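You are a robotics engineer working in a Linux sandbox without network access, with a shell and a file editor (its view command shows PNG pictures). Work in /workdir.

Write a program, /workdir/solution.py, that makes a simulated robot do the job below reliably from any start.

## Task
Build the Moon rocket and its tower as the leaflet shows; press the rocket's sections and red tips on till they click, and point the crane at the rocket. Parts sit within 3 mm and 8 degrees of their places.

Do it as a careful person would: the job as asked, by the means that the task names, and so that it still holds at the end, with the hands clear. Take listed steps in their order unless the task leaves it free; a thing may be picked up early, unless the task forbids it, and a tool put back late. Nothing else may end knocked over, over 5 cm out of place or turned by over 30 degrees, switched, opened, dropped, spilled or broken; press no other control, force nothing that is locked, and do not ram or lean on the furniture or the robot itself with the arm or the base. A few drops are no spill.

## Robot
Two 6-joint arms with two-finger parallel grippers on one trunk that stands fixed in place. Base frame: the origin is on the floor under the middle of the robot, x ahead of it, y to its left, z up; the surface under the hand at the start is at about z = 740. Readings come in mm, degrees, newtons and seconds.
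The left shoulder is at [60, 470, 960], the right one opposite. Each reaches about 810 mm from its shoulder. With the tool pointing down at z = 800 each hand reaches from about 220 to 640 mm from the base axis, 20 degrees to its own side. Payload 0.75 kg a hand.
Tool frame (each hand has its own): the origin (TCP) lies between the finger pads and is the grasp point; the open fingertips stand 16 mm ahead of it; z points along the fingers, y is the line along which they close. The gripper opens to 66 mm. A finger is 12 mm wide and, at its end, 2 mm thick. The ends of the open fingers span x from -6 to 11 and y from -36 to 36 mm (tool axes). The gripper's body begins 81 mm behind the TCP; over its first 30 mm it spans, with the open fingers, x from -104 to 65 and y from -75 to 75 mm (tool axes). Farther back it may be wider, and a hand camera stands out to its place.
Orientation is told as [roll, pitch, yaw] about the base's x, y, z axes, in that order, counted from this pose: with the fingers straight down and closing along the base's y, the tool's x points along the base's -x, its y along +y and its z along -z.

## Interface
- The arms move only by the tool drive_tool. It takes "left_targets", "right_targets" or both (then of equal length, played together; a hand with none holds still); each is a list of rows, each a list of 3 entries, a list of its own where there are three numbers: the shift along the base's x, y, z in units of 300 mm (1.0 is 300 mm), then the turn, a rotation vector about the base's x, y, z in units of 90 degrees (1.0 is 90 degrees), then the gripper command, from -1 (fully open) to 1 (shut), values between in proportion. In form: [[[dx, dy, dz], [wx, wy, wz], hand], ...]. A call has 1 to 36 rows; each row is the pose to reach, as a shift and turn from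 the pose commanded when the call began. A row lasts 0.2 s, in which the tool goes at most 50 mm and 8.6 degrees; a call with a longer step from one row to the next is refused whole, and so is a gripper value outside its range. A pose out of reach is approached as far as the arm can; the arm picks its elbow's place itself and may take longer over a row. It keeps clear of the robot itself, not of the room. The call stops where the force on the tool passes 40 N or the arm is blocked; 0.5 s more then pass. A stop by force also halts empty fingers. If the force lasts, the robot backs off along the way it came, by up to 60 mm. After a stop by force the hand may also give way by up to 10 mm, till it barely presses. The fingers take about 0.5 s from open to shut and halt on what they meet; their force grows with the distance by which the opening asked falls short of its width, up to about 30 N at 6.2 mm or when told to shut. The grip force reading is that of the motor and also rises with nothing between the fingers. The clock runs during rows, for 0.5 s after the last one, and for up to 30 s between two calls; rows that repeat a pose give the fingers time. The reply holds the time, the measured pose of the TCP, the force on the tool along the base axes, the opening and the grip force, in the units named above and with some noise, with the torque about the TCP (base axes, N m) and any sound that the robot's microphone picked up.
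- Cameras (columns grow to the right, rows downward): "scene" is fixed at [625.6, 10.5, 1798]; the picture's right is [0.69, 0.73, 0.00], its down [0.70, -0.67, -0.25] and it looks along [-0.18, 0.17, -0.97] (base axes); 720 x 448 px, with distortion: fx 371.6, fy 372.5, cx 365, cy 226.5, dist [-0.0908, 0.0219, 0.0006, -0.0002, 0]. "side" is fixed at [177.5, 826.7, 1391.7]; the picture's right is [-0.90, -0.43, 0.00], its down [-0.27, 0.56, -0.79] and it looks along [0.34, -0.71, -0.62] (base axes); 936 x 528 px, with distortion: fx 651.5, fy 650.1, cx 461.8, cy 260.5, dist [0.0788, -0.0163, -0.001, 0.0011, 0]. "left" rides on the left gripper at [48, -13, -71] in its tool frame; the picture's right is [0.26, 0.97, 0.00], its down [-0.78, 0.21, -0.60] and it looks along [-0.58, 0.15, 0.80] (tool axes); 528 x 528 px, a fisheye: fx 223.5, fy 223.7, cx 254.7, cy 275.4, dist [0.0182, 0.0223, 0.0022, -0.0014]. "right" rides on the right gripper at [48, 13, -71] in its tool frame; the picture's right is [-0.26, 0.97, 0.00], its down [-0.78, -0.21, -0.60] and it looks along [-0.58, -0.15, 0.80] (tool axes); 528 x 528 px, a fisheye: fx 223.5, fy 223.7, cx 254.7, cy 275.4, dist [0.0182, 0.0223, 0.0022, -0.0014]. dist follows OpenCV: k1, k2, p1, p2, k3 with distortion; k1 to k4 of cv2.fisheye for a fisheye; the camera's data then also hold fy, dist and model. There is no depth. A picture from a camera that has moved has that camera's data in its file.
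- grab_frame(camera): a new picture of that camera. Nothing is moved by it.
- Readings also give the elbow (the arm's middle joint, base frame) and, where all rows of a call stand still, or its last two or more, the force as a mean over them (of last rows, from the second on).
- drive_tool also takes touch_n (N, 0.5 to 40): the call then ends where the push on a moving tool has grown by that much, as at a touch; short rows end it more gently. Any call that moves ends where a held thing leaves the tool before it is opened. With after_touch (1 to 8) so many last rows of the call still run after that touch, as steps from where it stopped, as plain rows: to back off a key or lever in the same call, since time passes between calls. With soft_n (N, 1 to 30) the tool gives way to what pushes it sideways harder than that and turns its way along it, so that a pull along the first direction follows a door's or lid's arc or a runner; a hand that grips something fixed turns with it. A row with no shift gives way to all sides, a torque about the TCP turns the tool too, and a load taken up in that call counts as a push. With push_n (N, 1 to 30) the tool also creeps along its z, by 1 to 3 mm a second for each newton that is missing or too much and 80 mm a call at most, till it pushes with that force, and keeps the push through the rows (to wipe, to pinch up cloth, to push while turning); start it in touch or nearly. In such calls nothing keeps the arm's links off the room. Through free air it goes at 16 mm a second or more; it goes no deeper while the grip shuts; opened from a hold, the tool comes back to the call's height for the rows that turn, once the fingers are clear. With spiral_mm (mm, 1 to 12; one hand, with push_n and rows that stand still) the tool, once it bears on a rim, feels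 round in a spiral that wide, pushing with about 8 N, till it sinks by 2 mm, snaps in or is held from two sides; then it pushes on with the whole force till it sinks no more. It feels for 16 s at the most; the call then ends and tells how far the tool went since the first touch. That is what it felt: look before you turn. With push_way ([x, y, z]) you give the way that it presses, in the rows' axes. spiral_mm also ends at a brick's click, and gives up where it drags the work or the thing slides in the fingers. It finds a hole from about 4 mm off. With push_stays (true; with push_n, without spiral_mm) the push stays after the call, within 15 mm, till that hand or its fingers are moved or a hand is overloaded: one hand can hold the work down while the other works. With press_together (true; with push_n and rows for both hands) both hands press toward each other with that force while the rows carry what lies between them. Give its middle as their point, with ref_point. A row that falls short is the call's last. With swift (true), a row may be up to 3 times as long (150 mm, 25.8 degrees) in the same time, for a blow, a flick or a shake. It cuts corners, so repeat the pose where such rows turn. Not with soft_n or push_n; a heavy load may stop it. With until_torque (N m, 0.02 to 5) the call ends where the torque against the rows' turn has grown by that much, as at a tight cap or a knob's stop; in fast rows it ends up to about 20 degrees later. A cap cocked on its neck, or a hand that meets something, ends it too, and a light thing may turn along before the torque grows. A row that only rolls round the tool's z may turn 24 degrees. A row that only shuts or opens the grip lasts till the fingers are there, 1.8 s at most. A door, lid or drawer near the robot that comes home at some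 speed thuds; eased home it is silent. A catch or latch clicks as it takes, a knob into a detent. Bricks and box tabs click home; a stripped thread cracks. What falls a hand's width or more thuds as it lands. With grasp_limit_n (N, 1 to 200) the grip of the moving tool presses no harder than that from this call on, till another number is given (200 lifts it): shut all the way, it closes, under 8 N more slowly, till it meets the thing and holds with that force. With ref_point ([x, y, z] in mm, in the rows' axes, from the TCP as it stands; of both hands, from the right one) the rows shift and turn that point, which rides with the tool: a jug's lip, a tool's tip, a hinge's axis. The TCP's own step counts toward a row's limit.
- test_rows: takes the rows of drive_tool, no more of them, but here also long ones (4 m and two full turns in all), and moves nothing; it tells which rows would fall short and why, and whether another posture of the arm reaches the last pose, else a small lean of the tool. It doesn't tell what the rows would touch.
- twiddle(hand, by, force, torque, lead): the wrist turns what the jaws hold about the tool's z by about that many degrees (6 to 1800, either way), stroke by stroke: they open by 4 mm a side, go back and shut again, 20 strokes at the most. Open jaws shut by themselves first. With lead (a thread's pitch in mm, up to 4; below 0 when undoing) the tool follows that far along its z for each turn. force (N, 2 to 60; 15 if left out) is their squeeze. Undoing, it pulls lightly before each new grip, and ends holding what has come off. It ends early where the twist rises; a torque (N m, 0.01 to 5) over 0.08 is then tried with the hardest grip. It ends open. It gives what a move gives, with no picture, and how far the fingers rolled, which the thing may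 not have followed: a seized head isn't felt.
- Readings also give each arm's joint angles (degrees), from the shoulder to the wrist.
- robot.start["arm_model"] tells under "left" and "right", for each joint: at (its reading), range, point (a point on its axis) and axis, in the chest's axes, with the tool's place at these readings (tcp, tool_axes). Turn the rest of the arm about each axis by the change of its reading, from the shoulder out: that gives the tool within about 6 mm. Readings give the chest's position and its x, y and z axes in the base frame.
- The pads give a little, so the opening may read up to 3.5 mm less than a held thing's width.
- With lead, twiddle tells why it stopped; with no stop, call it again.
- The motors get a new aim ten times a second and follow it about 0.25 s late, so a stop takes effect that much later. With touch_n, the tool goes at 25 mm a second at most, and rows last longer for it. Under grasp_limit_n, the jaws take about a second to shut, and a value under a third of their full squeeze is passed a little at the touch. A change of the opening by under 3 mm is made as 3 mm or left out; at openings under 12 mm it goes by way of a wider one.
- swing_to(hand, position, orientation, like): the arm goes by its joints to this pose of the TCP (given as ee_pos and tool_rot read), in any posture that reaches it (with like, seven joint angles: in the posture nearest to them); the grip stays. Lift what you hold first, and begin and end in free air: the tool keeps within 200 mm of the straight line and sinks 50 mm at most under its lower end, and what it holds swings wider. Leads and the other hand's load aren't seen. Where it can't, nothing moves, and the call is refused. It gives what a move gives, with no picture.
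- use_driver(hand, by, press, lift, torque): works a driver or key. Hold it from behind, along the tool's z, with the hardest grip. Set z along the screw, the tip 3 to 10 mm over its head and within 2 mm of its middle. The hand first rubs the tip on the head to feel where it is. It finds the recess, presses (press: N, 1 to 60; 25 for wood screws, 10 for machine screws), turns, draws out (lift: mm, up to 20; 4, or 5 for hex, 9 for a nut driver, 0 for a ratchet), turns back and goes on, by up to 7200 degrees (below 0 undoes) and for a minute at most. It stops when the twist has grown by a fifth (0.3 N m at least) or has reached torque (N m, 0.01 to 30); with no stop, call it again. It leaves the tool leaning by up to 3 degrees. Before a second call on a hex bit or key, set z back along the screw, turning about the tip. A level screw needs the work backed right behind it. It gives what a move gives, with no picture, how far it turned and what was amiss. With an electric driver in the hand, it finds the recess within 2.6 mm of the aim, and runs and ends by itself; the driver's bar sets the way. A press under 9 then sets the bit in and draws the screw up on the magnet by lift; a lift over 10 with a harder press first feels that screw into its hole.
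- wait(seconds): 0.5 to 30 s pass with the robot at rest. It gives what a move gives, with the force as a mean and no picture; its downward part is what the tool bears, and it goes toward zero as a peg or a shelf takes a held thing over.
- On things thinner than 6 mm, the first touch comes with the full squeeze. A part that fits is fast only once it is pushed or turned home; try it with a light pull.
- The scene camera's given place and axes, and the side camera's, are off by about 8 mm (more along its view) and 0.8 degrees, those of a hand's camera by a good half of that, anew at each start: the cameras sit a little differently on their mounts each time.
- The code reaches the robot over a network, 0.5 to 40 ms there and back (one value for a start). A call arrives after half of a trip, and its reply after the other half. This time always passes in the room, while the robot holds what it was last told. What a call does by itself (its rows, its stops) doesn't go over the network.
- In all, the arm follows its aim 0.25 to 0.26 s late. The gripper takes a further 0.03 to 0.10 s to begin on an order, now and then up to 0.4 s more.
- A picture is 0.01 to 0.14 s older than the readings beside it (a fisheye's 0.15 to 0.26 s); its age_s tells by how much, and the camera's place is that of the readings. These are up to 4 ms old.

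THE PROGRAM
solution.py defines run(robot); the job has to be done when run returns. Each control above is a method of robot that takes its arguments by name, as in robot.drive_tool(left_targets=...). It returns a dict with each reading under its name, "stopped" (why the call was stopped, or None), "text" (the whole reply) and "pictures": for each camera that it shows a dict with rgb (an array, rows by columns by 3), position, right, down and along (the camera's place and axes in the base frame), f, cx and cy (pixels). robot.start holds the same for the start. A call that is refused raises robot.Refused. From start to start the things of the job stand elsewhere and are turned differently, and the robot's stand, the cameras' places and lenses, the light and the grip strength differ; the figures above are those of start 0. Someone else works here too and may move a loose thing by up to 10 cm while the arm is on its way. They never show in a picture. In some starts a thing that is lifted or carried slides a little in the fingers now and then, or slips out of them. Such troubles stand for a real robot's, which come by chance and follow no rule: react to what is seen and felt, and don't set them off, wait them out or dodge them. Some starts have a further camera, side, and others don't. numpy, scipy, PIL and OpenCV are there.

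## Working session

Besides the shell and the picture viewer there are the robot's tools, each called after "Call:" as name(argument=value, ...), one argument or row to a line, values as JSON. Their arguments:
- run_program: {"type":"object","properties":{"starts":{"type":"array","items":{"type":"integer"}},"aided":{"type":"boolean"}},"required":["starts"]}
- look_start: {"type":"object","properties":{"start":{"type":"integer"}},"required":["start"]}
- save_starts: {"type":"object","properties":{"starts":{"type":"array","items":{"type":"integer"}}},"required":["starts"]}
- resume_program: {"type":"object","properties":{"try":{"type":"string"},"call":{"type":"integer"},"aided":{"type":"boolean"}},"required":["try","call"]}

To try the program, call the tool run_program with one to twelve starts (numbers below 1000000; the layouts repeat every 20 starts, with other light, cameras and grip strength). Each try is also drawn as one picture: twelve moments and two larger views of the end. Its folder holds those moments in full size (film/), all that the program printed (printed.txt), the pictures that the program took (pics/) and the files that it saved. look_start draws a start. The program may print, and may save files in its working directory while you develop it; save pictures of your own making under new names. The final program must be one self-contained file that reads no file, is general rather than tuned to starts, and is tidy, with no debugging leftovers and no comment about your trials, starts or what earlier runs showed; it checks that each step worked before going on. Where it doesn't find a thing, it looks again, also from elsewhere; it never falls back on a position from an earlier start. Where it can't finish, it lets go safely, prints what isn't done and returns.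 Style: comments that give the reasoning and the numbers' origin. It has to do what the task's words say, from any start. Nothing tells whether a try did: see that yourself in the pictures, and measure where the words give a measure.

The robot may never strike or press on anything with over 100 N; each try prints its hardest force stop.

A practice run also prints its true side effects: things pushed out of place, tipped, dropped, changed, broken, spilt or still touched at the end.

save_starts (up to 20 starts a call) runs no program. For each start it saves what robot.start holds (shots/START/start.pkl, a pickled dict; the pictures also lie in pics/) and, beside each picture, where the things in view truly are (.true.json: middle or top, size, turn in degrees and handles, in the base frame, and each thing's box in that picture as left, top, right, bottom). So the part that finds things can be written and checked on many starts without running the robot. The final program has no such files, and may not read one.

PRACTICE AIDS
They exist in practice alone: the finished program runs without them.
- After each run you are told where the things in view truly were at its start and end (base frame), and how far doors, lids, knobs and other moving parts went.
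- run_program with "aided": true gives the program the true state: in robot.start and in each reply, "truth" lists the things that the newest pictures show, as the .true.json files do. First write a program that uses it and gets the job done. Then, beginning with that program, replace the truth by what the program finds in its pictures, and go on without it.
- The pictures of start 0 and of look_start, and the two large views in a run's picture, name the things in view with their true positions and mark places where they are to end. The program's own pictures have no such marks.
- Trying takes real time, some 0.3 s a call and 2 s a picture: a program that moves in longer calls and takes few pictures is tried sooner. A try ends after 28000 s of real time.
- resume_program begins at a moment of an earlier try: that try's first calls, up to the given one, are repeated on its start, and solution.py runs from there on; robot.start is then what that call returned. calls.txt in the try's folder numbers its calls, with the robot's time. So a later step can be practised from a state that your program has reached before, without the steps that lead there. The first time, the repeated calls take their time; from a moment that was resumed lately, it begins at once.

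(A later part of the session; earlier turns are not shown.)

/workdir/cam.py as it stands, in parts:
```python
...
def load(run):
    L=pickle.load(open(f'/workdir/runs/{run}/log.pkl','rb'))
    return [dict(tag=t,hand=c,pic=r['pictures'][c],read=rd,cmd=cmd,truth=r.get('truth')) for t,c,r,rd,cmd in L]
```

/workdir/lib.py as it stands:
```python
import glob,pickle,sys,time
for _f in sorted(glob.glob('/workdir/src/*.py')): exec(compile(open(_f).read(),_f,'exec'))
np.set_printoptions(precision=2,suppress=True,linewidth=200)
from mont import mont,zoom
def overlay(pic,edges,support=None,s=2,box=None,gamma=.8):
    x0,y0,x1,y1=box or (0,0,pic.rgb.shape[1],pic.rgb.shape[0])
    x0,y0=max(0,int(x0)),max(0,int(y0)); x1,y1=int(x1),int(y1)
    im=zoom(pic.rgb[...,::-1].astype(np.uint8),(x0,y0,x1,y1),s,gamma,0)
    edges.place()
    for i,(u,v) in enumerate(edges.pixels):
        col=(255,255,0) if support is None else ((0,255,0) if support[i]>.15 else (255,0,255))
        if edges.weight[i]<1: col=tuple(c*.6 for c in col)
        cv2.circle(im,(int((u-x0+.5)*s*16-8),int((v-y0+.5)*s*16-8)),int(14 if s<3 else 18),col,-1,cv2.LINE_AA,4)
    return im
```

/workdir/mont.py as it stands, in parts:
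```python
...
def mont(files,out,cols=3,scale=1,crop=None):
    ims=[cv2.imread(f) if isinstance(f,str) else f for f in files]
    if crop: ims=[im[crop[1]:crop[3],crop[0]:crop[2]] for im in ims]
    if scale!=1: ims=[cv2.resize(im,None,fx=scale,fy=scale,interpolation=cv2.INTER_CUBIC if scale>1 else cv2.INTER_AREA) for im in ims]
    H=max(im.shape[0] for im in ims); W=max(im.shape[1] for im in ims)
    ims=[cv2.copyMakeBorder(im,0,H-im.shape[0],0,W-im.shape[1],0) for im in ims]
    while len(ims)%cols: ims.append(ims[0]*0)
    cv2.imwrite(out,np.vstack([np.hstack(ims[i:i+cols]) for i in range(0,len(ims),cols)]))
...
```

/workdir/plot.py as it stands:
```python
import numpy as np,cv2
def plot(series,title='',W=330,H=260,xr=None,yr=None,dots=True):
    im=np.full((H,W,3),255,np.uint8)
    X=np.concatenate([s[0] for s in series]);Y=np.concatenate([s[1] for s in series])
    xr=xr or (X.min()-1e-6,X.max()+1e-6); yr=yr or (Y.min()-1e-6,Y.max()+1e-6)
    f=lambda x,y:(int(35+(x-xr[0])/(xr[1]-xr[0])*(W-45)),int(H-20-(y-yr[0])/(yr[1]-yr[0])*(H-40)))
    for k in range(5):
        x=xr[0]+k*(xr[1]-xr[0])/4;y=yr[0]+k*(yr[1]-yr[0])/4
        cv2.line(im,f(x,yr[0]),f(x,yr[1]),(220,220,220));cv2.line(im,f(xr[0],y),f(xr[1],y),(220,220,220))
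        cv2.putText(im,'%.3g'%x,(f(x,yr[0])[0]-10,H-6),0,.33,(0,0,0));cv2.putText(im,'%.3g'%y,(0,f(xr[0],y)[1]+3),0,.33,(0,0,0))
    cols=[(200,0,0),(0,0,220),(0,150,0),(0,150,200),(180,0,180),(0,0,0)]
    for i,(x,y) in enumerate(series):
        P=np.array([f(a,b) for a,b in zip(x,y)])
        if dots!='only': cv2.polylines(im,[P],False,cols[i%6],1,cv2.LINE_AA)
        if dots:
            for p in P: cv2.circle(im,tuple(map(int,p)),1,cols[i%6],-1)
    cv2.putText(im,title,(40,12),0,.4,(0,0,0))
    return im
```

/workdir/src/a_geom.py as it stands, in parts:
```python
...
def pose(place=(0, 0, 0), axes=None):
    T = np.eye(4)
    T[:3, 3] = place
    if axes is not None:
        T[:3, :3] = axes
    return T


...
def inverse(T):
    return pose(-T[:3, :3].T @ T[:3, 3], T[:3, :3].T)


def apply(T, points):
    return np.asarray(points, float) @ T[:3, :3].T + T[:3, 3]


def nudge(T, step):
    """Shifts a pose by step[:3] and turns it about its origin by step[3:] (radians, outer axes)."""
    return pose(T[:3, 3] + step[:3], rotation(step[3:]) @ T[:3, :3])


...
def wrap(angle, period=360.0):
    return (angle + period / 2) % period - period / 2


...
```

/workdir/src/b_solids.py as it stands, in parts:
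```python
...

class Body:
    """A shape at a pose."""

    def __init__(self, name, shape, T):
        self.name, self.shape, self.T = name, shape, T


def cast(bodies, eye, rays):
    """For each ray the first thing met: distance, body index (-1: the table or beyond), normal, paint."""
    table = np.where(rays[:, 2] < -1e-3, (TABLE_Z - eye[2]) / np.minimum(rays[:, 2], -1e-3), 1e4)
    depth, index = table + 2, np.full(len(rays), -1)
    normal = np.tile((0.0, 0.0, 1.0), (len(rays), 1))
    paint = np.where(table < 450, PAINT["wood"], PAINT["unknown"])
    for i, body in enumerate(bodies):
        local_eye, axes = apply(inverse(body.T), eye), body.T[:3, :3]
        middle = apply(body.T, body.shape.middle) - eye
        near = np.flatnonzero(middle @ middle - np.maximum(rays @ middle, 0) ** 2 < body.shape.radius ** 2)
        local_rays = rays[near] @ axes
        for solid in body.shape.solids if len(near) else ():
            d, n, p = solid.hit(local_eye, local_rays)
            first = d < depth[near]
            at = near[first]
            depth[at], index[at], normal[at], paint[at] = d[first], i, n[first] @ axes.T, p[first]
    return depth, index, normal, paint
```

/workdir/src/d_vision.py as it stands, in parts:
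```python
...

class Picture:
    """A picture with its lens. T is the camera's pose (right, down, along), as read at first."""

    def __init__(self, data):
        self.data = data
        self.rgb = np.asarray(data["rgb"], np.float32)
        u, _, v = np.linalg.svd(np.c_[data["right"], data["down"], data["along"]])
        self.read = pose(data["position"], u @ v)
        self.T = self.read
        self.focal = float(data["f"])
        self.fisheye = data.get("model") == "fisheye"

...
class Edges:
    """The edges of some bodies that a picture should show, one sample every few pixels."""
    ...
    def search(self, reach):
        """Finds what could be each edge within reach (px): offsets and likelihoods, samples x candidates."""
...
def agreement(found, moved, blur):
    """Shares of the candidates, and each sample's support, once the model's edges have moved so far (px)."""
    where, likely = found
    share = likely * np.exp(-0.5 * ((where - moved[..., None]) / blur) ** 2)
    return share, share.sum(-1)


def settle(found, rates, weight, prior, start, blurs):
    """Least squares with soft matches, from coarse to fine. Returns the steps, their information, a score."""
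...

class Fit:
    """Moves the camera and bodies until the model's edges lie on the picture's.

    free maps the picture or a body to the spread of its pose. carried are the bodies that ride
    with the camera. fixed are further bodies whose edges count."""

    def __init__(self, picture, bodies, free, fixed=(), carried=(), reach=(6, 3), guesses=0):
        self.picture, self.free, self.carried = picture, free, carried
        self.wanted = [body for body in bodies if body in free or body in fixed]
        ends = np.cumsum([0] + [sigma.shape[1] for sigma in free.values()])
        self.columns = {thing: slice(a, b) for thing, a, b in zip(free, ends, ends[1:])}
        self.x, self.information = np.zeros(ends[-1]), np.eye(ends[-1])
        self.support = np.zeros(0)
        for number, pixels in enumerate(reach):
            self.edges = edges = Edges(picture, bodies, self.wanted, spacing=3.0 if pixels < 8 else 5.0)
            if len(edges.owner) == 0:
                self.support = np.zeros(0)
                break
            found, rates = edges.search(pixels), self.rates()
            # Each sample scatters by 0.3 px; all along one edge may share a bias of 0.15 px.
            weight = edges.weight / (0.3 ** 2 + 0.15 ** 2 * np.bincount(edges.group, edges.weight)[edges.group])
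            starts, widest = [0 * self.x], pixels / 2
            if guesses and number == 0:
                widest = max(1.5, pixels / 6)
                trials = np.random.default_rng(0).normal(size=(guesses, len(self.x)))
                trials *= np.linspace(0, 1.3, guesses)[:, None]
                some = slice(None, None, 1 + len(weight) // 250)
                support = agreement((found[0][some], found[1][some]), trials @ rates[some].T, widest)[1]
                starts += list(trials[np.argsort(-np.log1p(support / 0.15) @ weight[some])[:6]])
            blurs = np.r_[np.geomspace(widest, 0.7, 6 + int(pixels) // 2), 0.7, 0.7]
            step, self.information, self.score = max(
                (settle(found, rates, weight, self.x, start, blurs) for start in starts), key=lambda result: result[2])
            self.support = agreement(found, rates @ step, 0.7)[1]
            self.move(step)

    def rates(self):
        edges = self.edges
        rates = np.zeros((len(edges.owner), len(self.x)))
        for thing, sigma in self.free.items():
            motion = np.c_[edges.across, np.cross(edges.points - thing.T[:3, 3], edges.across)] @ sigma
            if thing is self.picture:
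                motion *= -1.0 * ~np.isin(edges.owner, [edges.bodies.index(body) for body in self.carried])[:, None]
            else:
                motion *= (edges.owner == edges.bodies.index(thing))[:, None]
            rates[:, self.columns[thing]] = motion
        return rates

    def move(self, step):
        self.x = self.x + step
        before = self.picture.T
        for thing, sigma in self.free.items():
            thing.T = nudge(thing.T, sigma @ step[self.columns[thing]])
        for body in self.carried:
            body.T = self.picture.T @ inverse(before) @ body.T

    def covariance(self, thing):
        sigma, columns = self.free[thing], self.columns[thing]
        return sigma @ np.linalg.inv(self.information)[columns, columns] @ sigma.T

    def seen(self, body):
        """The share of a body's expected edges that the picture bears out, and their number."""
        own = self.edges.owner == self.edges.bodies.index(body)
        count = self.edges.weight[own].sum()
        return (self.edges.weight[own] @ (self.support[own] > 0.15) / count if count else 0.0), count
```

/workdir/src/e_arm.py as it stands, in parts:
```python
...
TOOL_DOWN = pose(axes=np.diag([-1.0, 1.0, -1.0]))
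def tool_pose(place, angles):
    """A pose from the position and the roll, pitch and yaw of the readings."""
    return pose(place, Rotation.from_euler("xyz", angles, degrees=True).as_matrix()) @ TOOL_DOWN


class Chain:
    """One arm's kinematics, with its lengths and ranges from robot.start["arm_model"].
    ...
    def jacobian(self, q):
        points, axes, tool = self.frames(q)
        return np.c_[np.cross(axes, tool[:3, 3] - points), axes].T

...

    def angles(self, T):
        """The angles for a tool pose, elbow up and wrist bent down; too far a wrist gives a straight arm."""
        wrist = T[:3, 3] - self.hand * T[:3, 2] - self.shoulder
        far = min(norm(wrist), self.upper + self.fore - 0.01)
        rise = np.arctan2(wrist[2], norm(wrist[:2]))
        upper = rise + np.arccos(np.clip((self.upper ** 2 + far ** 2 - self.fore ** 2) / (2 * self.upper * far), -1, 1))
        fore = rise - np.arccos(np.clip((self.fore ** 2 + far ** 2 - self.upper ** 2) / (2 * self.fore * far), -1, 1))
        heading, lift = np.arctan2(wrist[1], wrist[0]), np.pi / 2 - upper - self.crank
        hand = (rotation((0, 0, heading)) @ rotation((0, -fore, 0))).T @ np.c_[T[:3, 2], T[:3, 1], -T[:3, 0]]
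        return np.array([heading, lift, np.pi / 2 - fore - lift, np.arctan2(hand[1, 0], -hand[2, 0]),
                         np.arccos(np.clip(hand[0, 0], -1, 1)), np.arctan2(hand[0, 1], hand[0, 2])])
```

View /workdir/v/a.png

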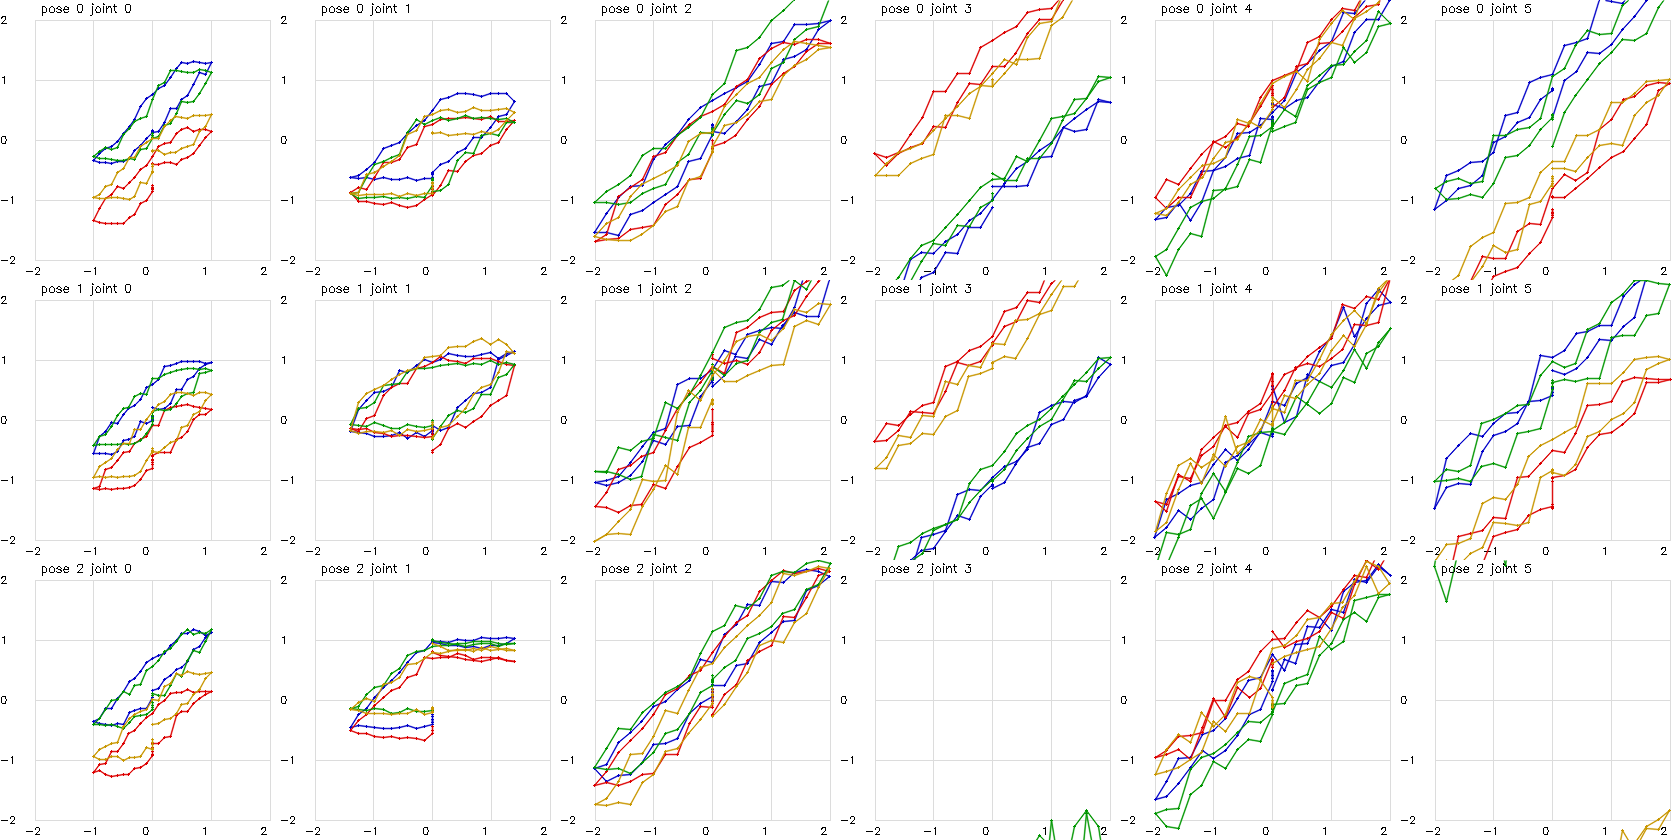

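```bash
cd /workdir; export OMP_NUM_THREADS=1; cat > t9.py <<'E'
from lib import *
run='005_start2'
L=pickle.load(open(f'runs/{run}/log.pkl','rb'))
s=pickle.load(open('shots/2/start.pkl','rb'))
h='right'
print(s[h+'_ee_pos'],s[h+'_tool_rot'],s[h+'_joint angles'],s['arm_model'][h])
c=Chain(s['arm_model'][h],np.array([0,0,960.]))
for l in [l for l in L if l[0][0]==1]:
    print(l[0][1],l[1]['time'],np.degrees(c.angles(l[2][h])),np.degrees(c.angles(tool_pose(l[1][h+'_ee_pos'],l[1][h+'_tool_rot']))),np.array(l[1][h+'_joint angles'])[[0,1,3,4,5,6]],l[1][h+'_wrist_force'])
for i in range(20):
    s=pickle.load(open('shots/%d/start.pkl'%i,'rb')); print(*[(s[h+'_ee_pos'],s[h+'_tool_rot']) for h in('left','right')])
E
python t9.py
```

```text
[341.9, -84.5, 1012.7] [-1.1, 0.8, 0.4] [53.8, 25.4, 0.0, 63.3, 0.1, 92.7, 53.4] {'at': [53.79, 25.37, 0.0, 63.33, 0.08, 92.68, 53.38], 'range': [[-175.0, 175.0], [-104.0, 70.0], [0.0, 0.0], [2.0, 178.0], [-175.0, 175.0], [-105.0, 126.0], [-175.0, 175.0]], 'point': [[60.0, -470.0, -48.1], [60.0, -470.0, 0.0], [60.0, -470.0, 0.0], [167.7, -322.9, 245.6], [285.8, -161.6, 250.1], [344.9, -80.9, 252.4], [343.3, -82.8, 147.7]], 'axis': [[0.0, 0.0, 1.0], [-0.8068, 0.5908, 0.0], [0.0, 0.0, 0.0], [-0.8068, 0.5908, 0.0], [0.5906, 0.8066, 0.0228], [-0.8069, 0.5907, 0.0014], [-0.0154, -0.0186, -0.9997]], 'slides': [False, False, False, False, False, False, False], 'tcp': [341.9, -84.6, 52.7], 'tool_axes': [[-0.9999, -0.0062, 0.0147], [-0.0065, 0.9998, -0.0185], [-0.0146, -0.0186, -0.9997]]}
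go 44.9 [15.   38.09 63.97 -0.   67.94  0.  ] [14.4  37.55 65.06  1.27 68.1  -0.97] [14.4 37.6 64.9  1.2 68.2 -1. ] [-7.2, -2.1, -1.8]
sweep 45.6 [15.   38.09 63.97 -0.   67.94  0.  ] [14.41 37.58 65.    1.27 68.14 -0.96] [14.4 37.6 64.9  1.2 68.2 -1. ] [-6.5, -2.7, -0.3]
sweep 46.4 [15.1  38.23 64.17  0.2  68.14  0.2 ] [14.45 37.69 64.91  1.56 68.42 -0.92] [14.4 37.7 64.9  1.6 68.5 -1. ] [-5.5, -1.2, -0.4]
sweep 47.2 [15.2  38.37 64.37  0.4  68.34  0.4 ] [14.46 37.94 64.96  1.65 68.81 -0.83] [14.4 38.  64.9  1.6 68.9 -0.9] [-4.2, -2.4, 0.0]
sweep 47.9 [15.3  38.51 64.57  0.6  68.54  0.6 ] [14.46 38.03 64.89  2.   68.89 -0.46] [14.5 38.  64.9  1.9 68.9 -0.4] [-1.1, -0.2, 1.4]
sweep 48.6 [15.4  38.65 64.77  0.8  68.74  0.8 ] [14.67 37.97 65.1   1.97 68.82 -0.24] [14.7 38.  65.   1.9 68.9 -0.2] [1.7, 0.2, 1.9]
sweep 49.3 [15.5  38.79 64.97  1.   68.94  1.  ] [14.71 38.07 65.46  2.27 68.96 -0.21] [14.7 38.1 65.5  2.2 68.9 -0.2] [2.5, -0.1, 1.8]
sweep 50.0 [15.6  38.93 65.17  1.2  69.14  1.2 ] [14.81 38.14 65.64  2.46 69.1  -0.07] [14.8 38.1 65.7  2.5 69.1 -0.2] [1.9, -0.2, 1.1]
sweep 50.7 [15.7  39.07 65.37  1.4  69.34  1.4 ] [15.01 38.33 65.72  2.55 69.53  0.11] [15.  38.3 65.7  2.5 69.5  0.1] [-1.5, -0.9, 1.5]
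sweep 51.4 [15.8  39.21 65.57  1.6  69.54  1.6 ] [15.09 38.41 66.03  2.7  69.51  0.63] [15.1 38.4 66.   2.7 69.6  0.6] [1.6, 0.1, 1.9]
sweep 52.1 [15.9  39.35 65.77  1.8  69.74  1.8 ] [15.08 38.5  66.28  3.02 69.56  0.62] [15.1 38.5 66.3  3.  69.6  0.6] [2.3, 0.6, 1.4]
sweep 52.9 [16.   39.49 65.97  2.   69.94  2.  ] [15.18 38.99 66.42  3.26 70.32  0.68] [15.2 39.  66.3  3.2 70.5  0.7] [-3.6, -2.0, 1.5]
sweep 53.6 [15.9  39.35 65.77  1.8  69.74  1.8 ] [15.2  39.01 66.37  3.25 69.95  0.68] [15.2 39.  66.3  3.2 70.   0.7] [0.0, -0.4, 0.7]
sweep 54.3 [15.8  39.21 65.57  1.6  69.54  1.6 ] [15.21 39.06 66.27  3.25 69.99  0.7 ] [15.2 39.1 66.3  3.2 70.   0.7] [-4.5, -1.6, -0.3]
sweep 55.0 [15.7  39.07 65.37  1.4  69.34  1.4 ] [15.22 39.11 66.13  2.93 69.8   0.7 ] [15.2 39.1 66.2  2.9 69.8  0.7] [-4.0, -1.0, -1.0]
sweep 55.7 [15.6  38.93 65.17  1.2  69.14  1.2 ] [15.25 39.11 65.78  2.62 69.86  0.65] [15.2 39.1 65.8  2.7 69.9  0.6] [-5.1, -2.1, -1.4]
sweep 56.4 [15.5  38.79 64.97  1.   68.94  1.  ] [15.24 39.11 65.76  2.64 69.29  0.3 ] [15.2 39.1 65.8  2.7 69.3  0.2] [-0.6, -0.1, -0.8]
sweep 57.1 [15.4  38.65 64.77  0.8  68.74  0.8 ] [15.22 39.04 65.69  2.13 69.15  0.25] [15.2 39.1 65.6  2.2 69.3  0.2] [-1.4, 0.4, -1.1]
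sweep 57.8 [15.3  38.51 64.57  0.6  68.54  0.6 ] [15.21 39.07 65.51  2.13 68.99  0.25] [15.2 39.1 65.5  2.1 69.1  0.2] [-1.3, -1.0, -2.5]
sweep 58.5 [15.2  38.37 64.37  0.4  68.34  0.4 ] [15.16 39.08 65.44  1.87 68.78 -0.22] [15.2 39.1 65.4  1.8 68.9 -0.3] [-2.1, -0.3, -1.7]
sweep 59.3 [15.1  38.23 64.17  0.2  68.14  0.2 ] [14.92 39.15 64.75  1.81 68.7  -0.54] [14.9 39.1 64.8  1.8 68.7 -0.6] [2.0, 0.6, -2.7]
sweep 60.1 [15.   38.09 63.97 -0.   67.94  0.  ] [14.91 39.05 64.86  1.4  68.39 -0.51] [14.9 39.1 64.8  1.5 68.5 -0.6] [0.2, 0.6, -1.5]
sweep 60.9 [14.9  37.95 63.77 -0.2  67.74 -0.2 ] [14.72 38.99 64.6   1.23 68.11 -0.73] [14.7 39.1 64.4  1.3 68.3 -0.9] [2.0, 0.3, -2.0]
sweep 61.6 [14.8  37.81 63.57 -0.4  67.54 -0.4 ] [14.68 38.95 64.41  1.16 68.05 -0.95] [14.7 39.  64.4  1.1 68.1 -1. ] [-0.1, 0.4, -1.0]
sweep 62.3 [14.7  37.67 63.37 -0.6  67.34 -0.6 ] [14.6  38.71 64.16  0.97 67.64 -0.96] [14.6 38.7 64.1  1.  67.7 -1.1] [3.4, 1.0, -2.7]
sweep 63.0 [14.6  37.53 63.17 -0.8  67.14 -0.8 ] [14.48 38.69 63.8   0.89 67.83 -1.64] [14.5 38.7 63.7  0.9 67.9 -1.6] [-1.2, 0.4, -2.4]
sweep 63.7 [14.5  37.39 62.97 -1.   66.94 -1.  ] [14.46 38.63 63.44  0.3  67.64 -1.63] [14.5 38.6 63.5  0.3 67.6 -1.7] [1.1, 0.9, -1.9]
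sweep 64.4 [14.4  37.25 62.77 -1.2  66.74 -1.2 ] [14.32 38.5  63.36  0.25 67.44 -1.84] [14.3 38.5 63.4  0.2 67.5 -1.9] [-1.1, 0.7, -3.0]
sweep 65.2 [14.3  37.11 62.57 -1.4  66.54 -1.4 ] [14.21 38.16 63.22  0.09 66.91 -1.89] [14.2 38.1 63.2  0.1 66.9 -2. ] [3.2, 1.3, -1.3]
sweep 65.9 [14.2  36.97 62.37 -1.6  66.34 -1.6 ] [14.18 38.12 63.15 -0.1  67.02 -1.94] [14.2 38.1 63.2 -0.1 67.  -2. ] [-0.4, 0.6, -2.6]
sweep 66.6 [14.1  36.83 62.17 -1.8  66.14 -1.8 ] [13.9  37.91 62.77 -0.06 66.41 -2.81] [13.9 38.  62.7 -0.1 66.6 -2.8] [3.7, 1.7, -1.7]
sweep 67.3 [14.   36.69 61.97 -2.   65.94 -2.  ] [13.87 37.96 62.52 -0.35 66.58 -2.82] [13.9 38.  62.5 -0.3 66.6 -2.9] [0.0, 0.3, -2.2]
sweep 68.0 [14.1  36.83 62.17 -1.8  66.14 -1.8 ] [13.85 37.93 62.52 -0.34 66.52 -2.84] [13.9 37.9 62.5 -0.3 66.5 -2.9] [2.6, 1.3, -1.3]
sweep 68.7 [14.2  36.97 62.37 -1.6  66.34 -1.6 ] [13.87 37.95 62.44 -0.17 66.99 -2.8 ] [13.9 37.9 62.5 -0.1 67.  -2.8] [-0.9, -0.2, -0.7]
sweep 69.4 [14.3  37.11 62.57 -1.4  66.54 -1.4 ] [13.85 37.88 62.55  0.13 66.96 -2.84] [13.8 37.9 62.5  0.1 67.  -2.8] [3.1, 1.2, -1.0]
sweep 70.1 [14.4  37.25 62.77 -1.2  66.74 -1.2 ] [13.85 37.87 62.57  0.13 67.35 -2.44] [13.8 37.9 62.5  0.1 67.4 -2.5] [1.0, 0.1, -0.3]
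sweep 70.8 [14.5  37.39 62.97 -1.   66.94 -1.  ] [13.87 37.81 62.9   0.1  67.49 -1.93] [13.8 37.9 62.8  0.1 67.6 -2. ] [1.9, 1.4, -0.2]
sweep 71.6 [14.6  37.53 63.17 -0.8  67.14 -0.8 ] [13.87 37.84 62.83  0.48 67.85 -1.88] [13.9 37.8 62.8  0.5 67.9 -2. ] [1.8, -0.3, 0.5]
sweep 72.4 [14.7  37.67 63.37 -0.6  67.34 -0.6 ] [13.91 37.83 63.19  0.96 67.9  -1.82] [13.9 37.8 63.2  1.  67.9 -1.9] [-0.2, -0.1, -0.5]
sweep 73.1 [14.8  37.81 63.57 -0.4  67.54 -0.4 ] [14.02 37.82 63.51  0.9  68.08 -1.6 ] [14.  37.8 63.5  1.  68.1 -1.7] [-1.5, -1.1, 1.2]
sweep 73.8 [14.9  37.95 63.77 -0.2  67.74 -0.2 ] [14.16 37.81 63.6   0.98 68.21 -1.48] [14.2 37.8 63.5  1.  68.3 -1.5] [-1.4, -0.4, 1.6]
sweep 74.6 [15.   38.09 63.97 -0.   67.94  0.  ] [14.19 37.82 63.71  1.26 68.69 -1.45] [14.2 37.8 63.7  1.2 68.7 -1.5] [-0.5, -0.7, 0.7]
wait 77.1 [15.   38.09 63.97 -0.   67.94  0.  ] [14.27 37.78 63.93  1.26 68.52 -1.48] [14.3 37.9 63.7  1.2 68.7 -1.5] [-1.2, -0.6, 0.8]
wait 79.6 [15.   38.09 63.97 -0.   67.94  0.  ] [14.29 37.85 63.89  1.26 68.58 -1.45] [14.3 37.9 63.8  1.2 68.7 -1.4] [-1.2, -0.3, 1.0]
wait 82.1 [15.   38.09 63.97 -0.   67.94  0.  ] [14.33 37.93 63.78  1.25 68.72 -1.41] [14.3 37.9 63.8  1.2 68.7 -1.4] [-1.5, -0.3, 0.0]
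wait 84.6 [15.   38.09 63.97 -0.   67.94  0.  ] [14.35 37.93 64.15  1.28 68.23 -1.02] [14.4 37.9 64.1  1.3 68.3 -1. ] [3.7, 0.0, 1.0]
([351.2, 226.9, 1042.4], [0.8, 0.9, -0.1]) ([349.4, -26.5, 953.9], [-1.2, 0.8, 0.5])
([344.4, 237.4, 1084.5], [0.8, 0.9, -0.2]) ([276.2, -84.0, 1065.7], [-1.1, 0.6, 0.4])
([317.5, 155.9, 1028.7], [0.9, 0.8, -0.1]) ([341.9, -84.5, 1012.7], [-1.1, 0.8, 0.4])
([278.9, 76.9, 1059.5], [1.1, 0.6, -0.2]) ([364.0, -204.2, 1047.5], [-0.8, 1.0, 0.3])
([310.7, 169.6, 1049.3], [1.0, 0.8, -0.1]) ([333.6, -115.0, 1025.1], [-1.1, 0.8, 0.3])
([334.0, 117.4, 1042.0], [1.0, 0.8, -0.1]) ([391.4, -259.2, 1040.7], [-0.7, 1.1, 0.2])
([404.5, 250.4, 1020.7], [0.6, 1.0, -0.2]) ([391.0, -143.6, 955.5], [-0.9, 0.9, 0.3])
([342.2, 87.4, 987.5], [1.0, 0.7, -0.3]) ([375.7, -180.9, 1007.5], [-0.9, 0.9, 0.3])
([333.5, 251.9, 1085.9], [0.6, 0.8, -0.1]) ([285.1, -38.7, 1040.5], [-1.1, 0.6, 0.4])
([298.6, 191.3, 1086.0], [0.9, 0.8, -0.2]) ([332.8, -116.1, 1010.3], [-1.0, 0.8, 0.3])
([347.3, 325.5, 1014.6], [0.4, 1.0, -0.1]) ([349.9, -22.8, 953.6], [-1.2, 0.8, 0.5])
([347.8, 231.3, 1020.4], [0.7, 0.9, -0.1]) ([342.2, -81.6, 979.5], [-1.0, 0.8, 0.4])
([344.9, 305.0, 987.0], [0.6, 0.9, -0.1]) ([348.7, -36.0, 954.2], [-1.1, 0.8, 0.4])
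([371.5, 191.0, 1012.9], [0.9, 0.9, -0.2]) ([275.7, -85.0, 1056.5], [-1.0, 0.6, 0.3])
([383.0, 369.7, 1050.1], [0.4, 1.0, -0.2]) ([349.8, -27.5, 954.0], [-1.2, 0.8, 0.5])
([346.0, 70.7, 992.8], [1.0, 0.8, -0.2]) ([405.8, -229.1, 1021.2], [-0.8, 1.1, 0.1])
([373.7, 185.5, 981.2], [0.8, 0.9, -0.2]) ([276.5, -83.5, 1081.5], [-0.9, 0.5, 0.3])
([270.1, 104.7, 1074.4], [1.1, 0.7, -0.2]) ([317.1, -156.6, 1045.0], [-0.9, 0.7, 0.2])
([408.4, 293.4, 1013.9], [0.4, 1.0, 0.0]) ([335.5, -108.1, 1027.8], [-0.9, 0.8, 0.4])
([373.3, 265.2, 1005.8], [0.6, 1.0, -0.1]) ([285.0, -42.9, 1085.2], [-1.1, 0.7, 0.4])
```

```bash
cd /workdir; export OMP_NUM_THREADS=1; cat > t9.py <<'E'
from lib import *
from plot import plot
ims={}
for run in ('005_start2','005_start6'):
  L=pickle.load(open(f'runs/{run}/log.pkl','rb'))
  s=pickle.load(open('shots/%s/start.pkl'%run.split('start')[1],'rb'))
  for h in('left','right'):
    c=Chain(s['arm_model'][h],np.array([0,0,960.]))
    T0=tool_pose(s[h+'_ee_pos'],s[h+'_tool_rot'])
    R=L
    qr=np.array([c.angles(tool_pose(l[1][h+'_ee_pos'],l[1][h+'_tool_rot'])) for l in R])
    tau=np.array([c.jacobian(q).T@np.r_[np.array(l[1][h+'_wrist_force'])/1000,l[1][h+'_ft_torque']] for q,l in zip(qr,R)])
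    def err(o): return np.degrees(np.array([c.angles(pose(l[2][h][:3,3]+o,l[2][h][:3,:3]@T0[:3,:3].T@TOOL_DOWN[:3,:3])) for l in R])-qr)
    def res(o):
        e=err(o); return np.concatenate([e[:,j]-tau[:,j]*(e[:,j]@tau[:,j])/(tau[:,j]@tau[:,j]) for j in range(6)])
    o=least_squares(res,np.zeros(3),diff_step=None).x; e=err(o)
    q0=c.angles(T0); 
    print(run,h,'offset',o,'start dq',np.degrees(c.angles(pose(T0[:3,3]+o,TOOL_DOWN[:3,:3]))-q0),'K Nm/rad',[round(np.degrees(np.polyfit(e[:,j],tau[:,j],1)[0]),1) for j in range(6)],'mean',e.mean(0))
    for j in range(6): ims.setdefault((run,j),[]).append((e[:,j],tau[:,j]))
mont([plot(v,str(k),W=280,H=280,dots='only') for k,v in ims.items()],'v/a.png',6)
E
python t9.py
```

```text
005_start2 left offset [ 1.45 -0.63  5.12] start dq [ 0.08 -0.6  -0.17  0.05 -0.43 -0.03] K Nm/rad [np.float64(-21.2), np.float64(-58.5), np.float64(-81.6), np.float64(-3.1), np.float64(-36.3), np.float64(-1.3)] mean [ 0.05 -0.72 -0.52 -0.03 -0.49 -0.11]
005_start2 right offset [ 1.59 -0.62  7.29] start dq [-0.2  -0.97  0.15  0.01 -0.54  0.21] K Nm/rad [np.float64(-34.8), np.float64(-66.5), np.float64(-92.6), np.float64(-4.3), np.float64(-33.5), np.float64(-1.8)] mean [-0.09 -0.69 -0.52  0.02 -0.47  0.23]
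005_start6 left offset [1.93 0.49 4.59] start dq [ 0.19 -0.59 -0.07  0.03 -0.5  -0.02] K Nm/rad [np.float64(-28.4), np.float64(-52.6), np.float64(-92.0), np.float64(-4.8), np.float64(-39.1), np.float64(-2.2)] mean [ 0.13 -0.69 -0.51  0.09 -0.47 -0.1 ]
005_start6 right offset [2.24 0.77 6.56] start dq [-0.13 -0.71 -0.16  0.02 -0.4   0.17] K Nm/rad [np.float64(-29.6), np.float64(-58.4), np.float64(-89.8), np.float64(-5.7), np.float64(-33.7), np.float64(-3.5)] mean [-0.08 -0.72 -0.49  0.07 -0.47  0.16]
```

View /workdir/v/a.png

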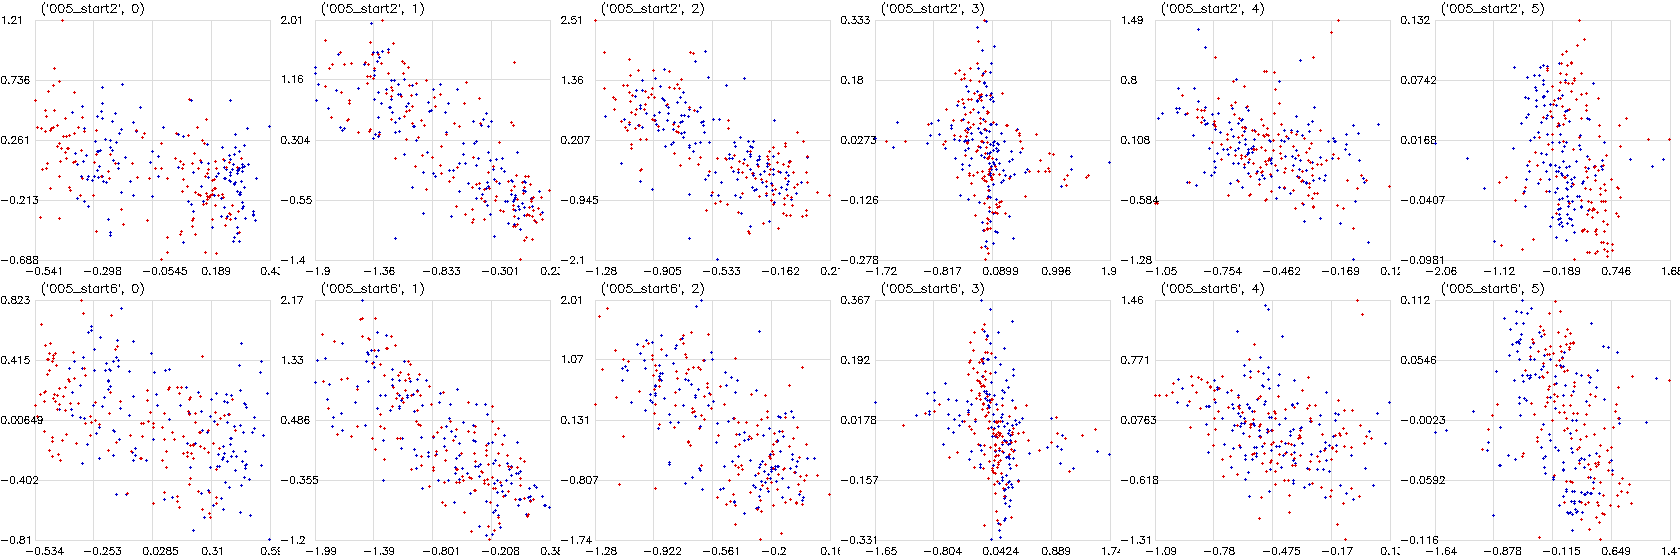

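```bash
cd /workdir; mkdir -p old; cp -r src old/src1; mv t[1-9].py tri.py old/; python - <<'E'
import re
s=open('src/a_geom.py').read()
s+='''

class Frame:
    """Something with a pose T, which may ride on a parent."""

    def __init__(self, T, parent=None):
        self.parent = parent
        self.T = T

    @property
    def T(self):
        return self.local if self.parent is None else self.parent.T @ self.local

    @T.setter
    def T(self, T):
        self.local = T if self.parent is None else inverse(self.parent.T) @ T

    def attach(self, parent):
        T = self.T
        self.parent = parent
        self.T = T

    def rides(self, other):
        return self is other or (self.parent is not None and self.parent.rides(other))
'''
open('src/a_geom.py','w').write(s)
s=open('src/b_solids.py').read()
s=s.replace('''class Body:
    """A shape at a pose."""

    def __init__(self, name, shape, T):
        self.name, self.shape, self.T = name, shape, T
''','''class Body(Frame):
    """A shape at a pose."""

    def __init__(self, name, shape, T, parent=None):
        super().__init__(T, parent)
        self.name, self.shape = name, shape

    def distance(self, points):
        return self.shape.distance(apply(inverse(self.T), points))
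''')
s=s.replace('''        local_eye, axes = apply(inverse(body.T), eye), body.T[:3, :3]
        middle = apply(body.T, body.shape.middle) - eye
''','''        T = body.T
        local_eye, axes, middle = apply(inverse(T), eye), T[:3, :3], apply(T, body.shape.middle) - eye
''')
open('src/b_solids.py','w').write(s)
s=open('src/d_vision.py').read()
s=s.replace('class Picture:','class Picture(Frame):').replace('''        self.T = self.read
''','''        super().__init__(self.read)
''')
a=s.index('class Fit:')
s=s[:a]+'''class Fit:
    """Moves things until the edges of the wanted bodies lie on the picture's.

    free maps each thing that may move (a body, a hand, the camera) to the spread of its pose;
    what rides on it moves along. The spreads in linked share their columns, which come first."""

    def __init__(self, picture, bodies, wanted, free, linked=None, reach=(6, 3), guesses=0):
        self.picture = picture
        linked = linked or {}
        ends = np.cumsum([max([0] + [sigma.shape[1] for sigma in linked.values()])]
                         + [sigma.shape[1] for sigma in free.values()])
        self.free = {thing: np.zeros((6, ends[-1])) for thing in [*linked, *free]}
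        for thing, sigma in linked.items():
            self.free[thing][:, :ends[0]] = sigma
        for (thing, sigma), first, last in zip(free.items(), ends, ends[1:]):
            self.free[thing][:, first:last] = sigma
        self.before = {thing: thing.local for thing in self.free}
        self.x, self.information, self.score = np.zeros(ends[-1]), np.eye(ends[-1]), 0.0
        for number, pixels in enumerate(reach):
            self.edges = edges = Edges(picture, bodies, wanted, spacing=3.0 if pixels < 8 else 5.0)
            self.support = np.zeros(len(edges.owner))
            if len(edges.owner) == 0:
                break
            found, rates = edges.search(pixels), self.rates()
            # Each sample scatters by 0.3 px; all along one edge may share a bias of 0.15 px.
            weight = edges.weight / (0.3 ** 2 + 0.15 ** 2 * np.bincount(edges.group, edges.weight)[edges.group])
            starts, widest = [0 * self.x], pixels / 2
            if guesses and number == 0:
                widest = max(1.5, pixels / 6)
                trials = np.random.default_rng(0).normal(size=(guesses, len(self.x)))
                trials *= np.linspace(0, 1.3, guesses)[:, None]
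                some = slice(None, None, 1 + len(weight) // 250)
                support = agreement((found[0][some], found[1][some]), trials @ rates[some].T, widest)[1]
                starts += list(trials[np.argsort(-np.log1p(support / 0.15) @ weight[some])[:6]])
            blurs = np.r_[np.geomspace(widest, 0.7, 6 + int(pixels) // 2), 0.7, 0.7]
            step, self.information, self.score = max(
                (settle(found, rates, weight, self.x, start, blurs) for start in starts), key=lambda result: result[2])
            self.support = agreement(found, rates @ step, 0.7)[1]
            self.x = self.x + step
            for thing, sigma in self.free.items():
                thing.T = nudge(thing.T, sigma @ step)

    def rates(self):
        """How far (px) each sample moves for a unit step of each column."""
        edges = self.edges
        rates = np.zeros((len(edges.owner), len(self.x)))
        for thing, sigma in self.free.items():
            sign = np.array([body.rides(thing) - self.picture.rides(thing) for body in edges.bodies])[edges.owner]
            rates += np.c_[edges.across, np.cross(edges.points - thing.T[:3, 3], edges.across)] @ sigma * sign[:, None]
        return rates

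    def undo(self):
        for thing, local in self.before.items():
            thing.local = local

    def covariance(self, thing):
        return self.free[thing] @ np.linalg.solve(self.information, self.free[thing].T)

    def seen(self, *bodies):
        """The share of these bodies' expected edges that the picture bears out, and their number."""
        own = np.array([body in bodies for body in self.edges.bodies])[self.edges.owner]
        count = self.edges.weight[own].sum()
        return (self.edges.weight[own] @ (self.support[own] > 0.15) / count if count else 0.0), count
'''
open('src/d_vision.py','w').write(s)
s=open('src/e_arm.py').read()
s=s.replace('''        """The angles for a tool pose, elbow up and wrist bent down; too far a wrist gives a straight arm."""''','''        """The angles for a tool pose, elbow up; too far a wrist gives a straight arm.

        Of the two postures of the wrist, it gives the one whose forearm roll is nearer to roll."""''')
s=s.replace('def angles(self, T):','def angles(self, T, roll=0.0):')
a=s.index('        return np.array([heading, lift')
s=s[:a]+'''        q = np.array([heading, lift, np.pi / 2 - fore - lift, np.arctan2(hand[1, 0], -hand[2, 0]),
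                      np.arccos(np.clip(hand[0, 0], -1, 1)), np.arctan2(hand[0, 1], hand[0, 2])])
        if np.cos(q[3] - roll) < 0:
            q[3:] = wrap(q[3] + np.pi, 2 * np.pi), -q[4], wrap(q[5] + np.pi, 2 * np.pi)
        return q
'''
open('src/e_arm.py','w').write(s)
E
cat > /tmp/t.py <<'E'
from lib import *
import cam
for run in ('004_start6',):
  L=cam.load(run); s=pickle.load(open('shots/6/start.pkl','rb'))
  for h in('left','right'):
    c=Chain(s['arm_model'][h],np.array([0,0,960.])); print(s['arm_model'][h]['axis'],s['arm_model'][h]['range'])
    for l in [l for l in L if l['hand']==h][8:22:2]:
        print(h,np.degrees(c.angles(tool_pose(l['read'][h+'_ee_pos'],l['read'][h+'_tool_rot']))),l['read'][h+'_joint angles'])
E
PYTHONPATH=. python /tmp/t.py
```

```text
Traceback (most recent call last):
  File "/tmp/t.py", line 1, in <module>
    from lib import *
  File "/workdir/lib.py", line 2, in <module>
    for _f in sorted(glob.glob('/workdir/src/*.py')): exec(compile(open(_f).read(),_f,'exec'))
                                                      ~~~~^^^^^^^^^^^^^^^^^^^^^^^^^^^^^^^^^^^^
  File "/workdir/src/a_geom.py", line 3, in <module>
    import cv2
ModuleNotFoundError: No module named 'cv2'
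```

```bash
cd /workdir; echo "PYTHONPATH=$PYTHONPATH"; cp /tmp/t.py t.py; python t.py
```

```text
[[0.0, 0.0, -1.0], [0.537, 0.8436, 0.0], [0.0, 0.0, 0.0], [0.537, 0.8436, 0.0], [-0.841, 0.5353, 0.0791], [0.5369, 0.8437, -0.0016], [0.0183, -0.0097, 0.9998]] [[-175.0, 175.0], [-104.0, 70.0], [0.0, 0.0], [2.0, 178.0], [-175.0, 175.0], [-105.0, 126.0], [-175.0, 175.0]]
left [-49.79  36.63  76.17  -1.31  65.4   12.25] [49.8, 36.7, 0.0, 76.1, 1.3, 65.5, -12.2]
left [-35.84  14.58 105.68 -31.85  49.37  74.77] [35.8, 14.6, 0.0, 105.6, 31.8, 49.4, -74.7]
left [-33.2   22.06  91.7  -39.77  46.7   50.83] [33.2, 22.1, 0.0, 91.6, 39.7, 46.8, -50.8]
left [-34.91  25.01  97.17 -30.75  41.02  61.94] [34.9, 25.0, 0.0, 97.2, 30.8, 41.0, -62.0]
left [-41.47  31.64  62.97   0.83  81.24  -3.19] [41.5, 31.7, 0.0, 62.9, -0.9, 81.3, 3.2]
left [-43.02  11.2  113.43 -31.99  17.53  39.58] [43.0, 11.2, 0.0, 113.5, 31.7, 17.5, -39.3]
left [-43.15  22.46  86.18 -11.69  65.84  52.72] [43.2, 22.4, 0.0, 86.2, 11.6, 65.8, -52.7]
[[0.0, 0.0, 1.0], [-0.7022, 0.712, 0.0], [0.0, 0.0, 0.0], [-0.7022, 0.712, 0.0], [0.6996, 0.69, -0.1856], [-0.7023, 0.7119, -0.0004], [-0.0162, -0.0166, -0.9997]] [[-175.0, 175.0], [-104.0, 70.0], [0.0, 0.0], [2.0, 178.0], [-175.0, 175.0], [-105.0, 126.0], [-175.0, 175.0]]
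right [53.03 53.43 39.89  2.83 71.89 -6.46] [53.0, 53.5, 0.0, 39.7, 2.9, 72.0, -6.5]
right [59.79 49.64 49.48 -6.66 52.41 13.79] [59.8, 49.7, 0.0, 49.3, -6.6, 52.6, 13.7]
right [51.92 39.92 61.97 -0.45 42.31  1.73] [51.9, 39.9, 0.0, 61.9, -0.6, 42.3, 1.8]
right [ 48.54  48.41  43.97  40.73  65.22 -63.7 ] [48.5, 48.5, 0.0, 43.7, 40.6, 65.4, -63.6]
right [ 44.08  36.39  80.31  58.54  41.46 -85.42] [44.1, 36.3, 0.0, 80.4, 58.4, 41.3, -85.4]
right [58.99 43.88 60.28  5.2  50.63 -9.63] [59.0, 43.9, 0.0, 60.3, 5.2, 50.7, -9.7]
right [ 48.76  39.49  62.43  19.47  46.28 -30.84] [48.7, 39.6, 0.0, 62.2, 19.4, 46.4, -30.8]
```

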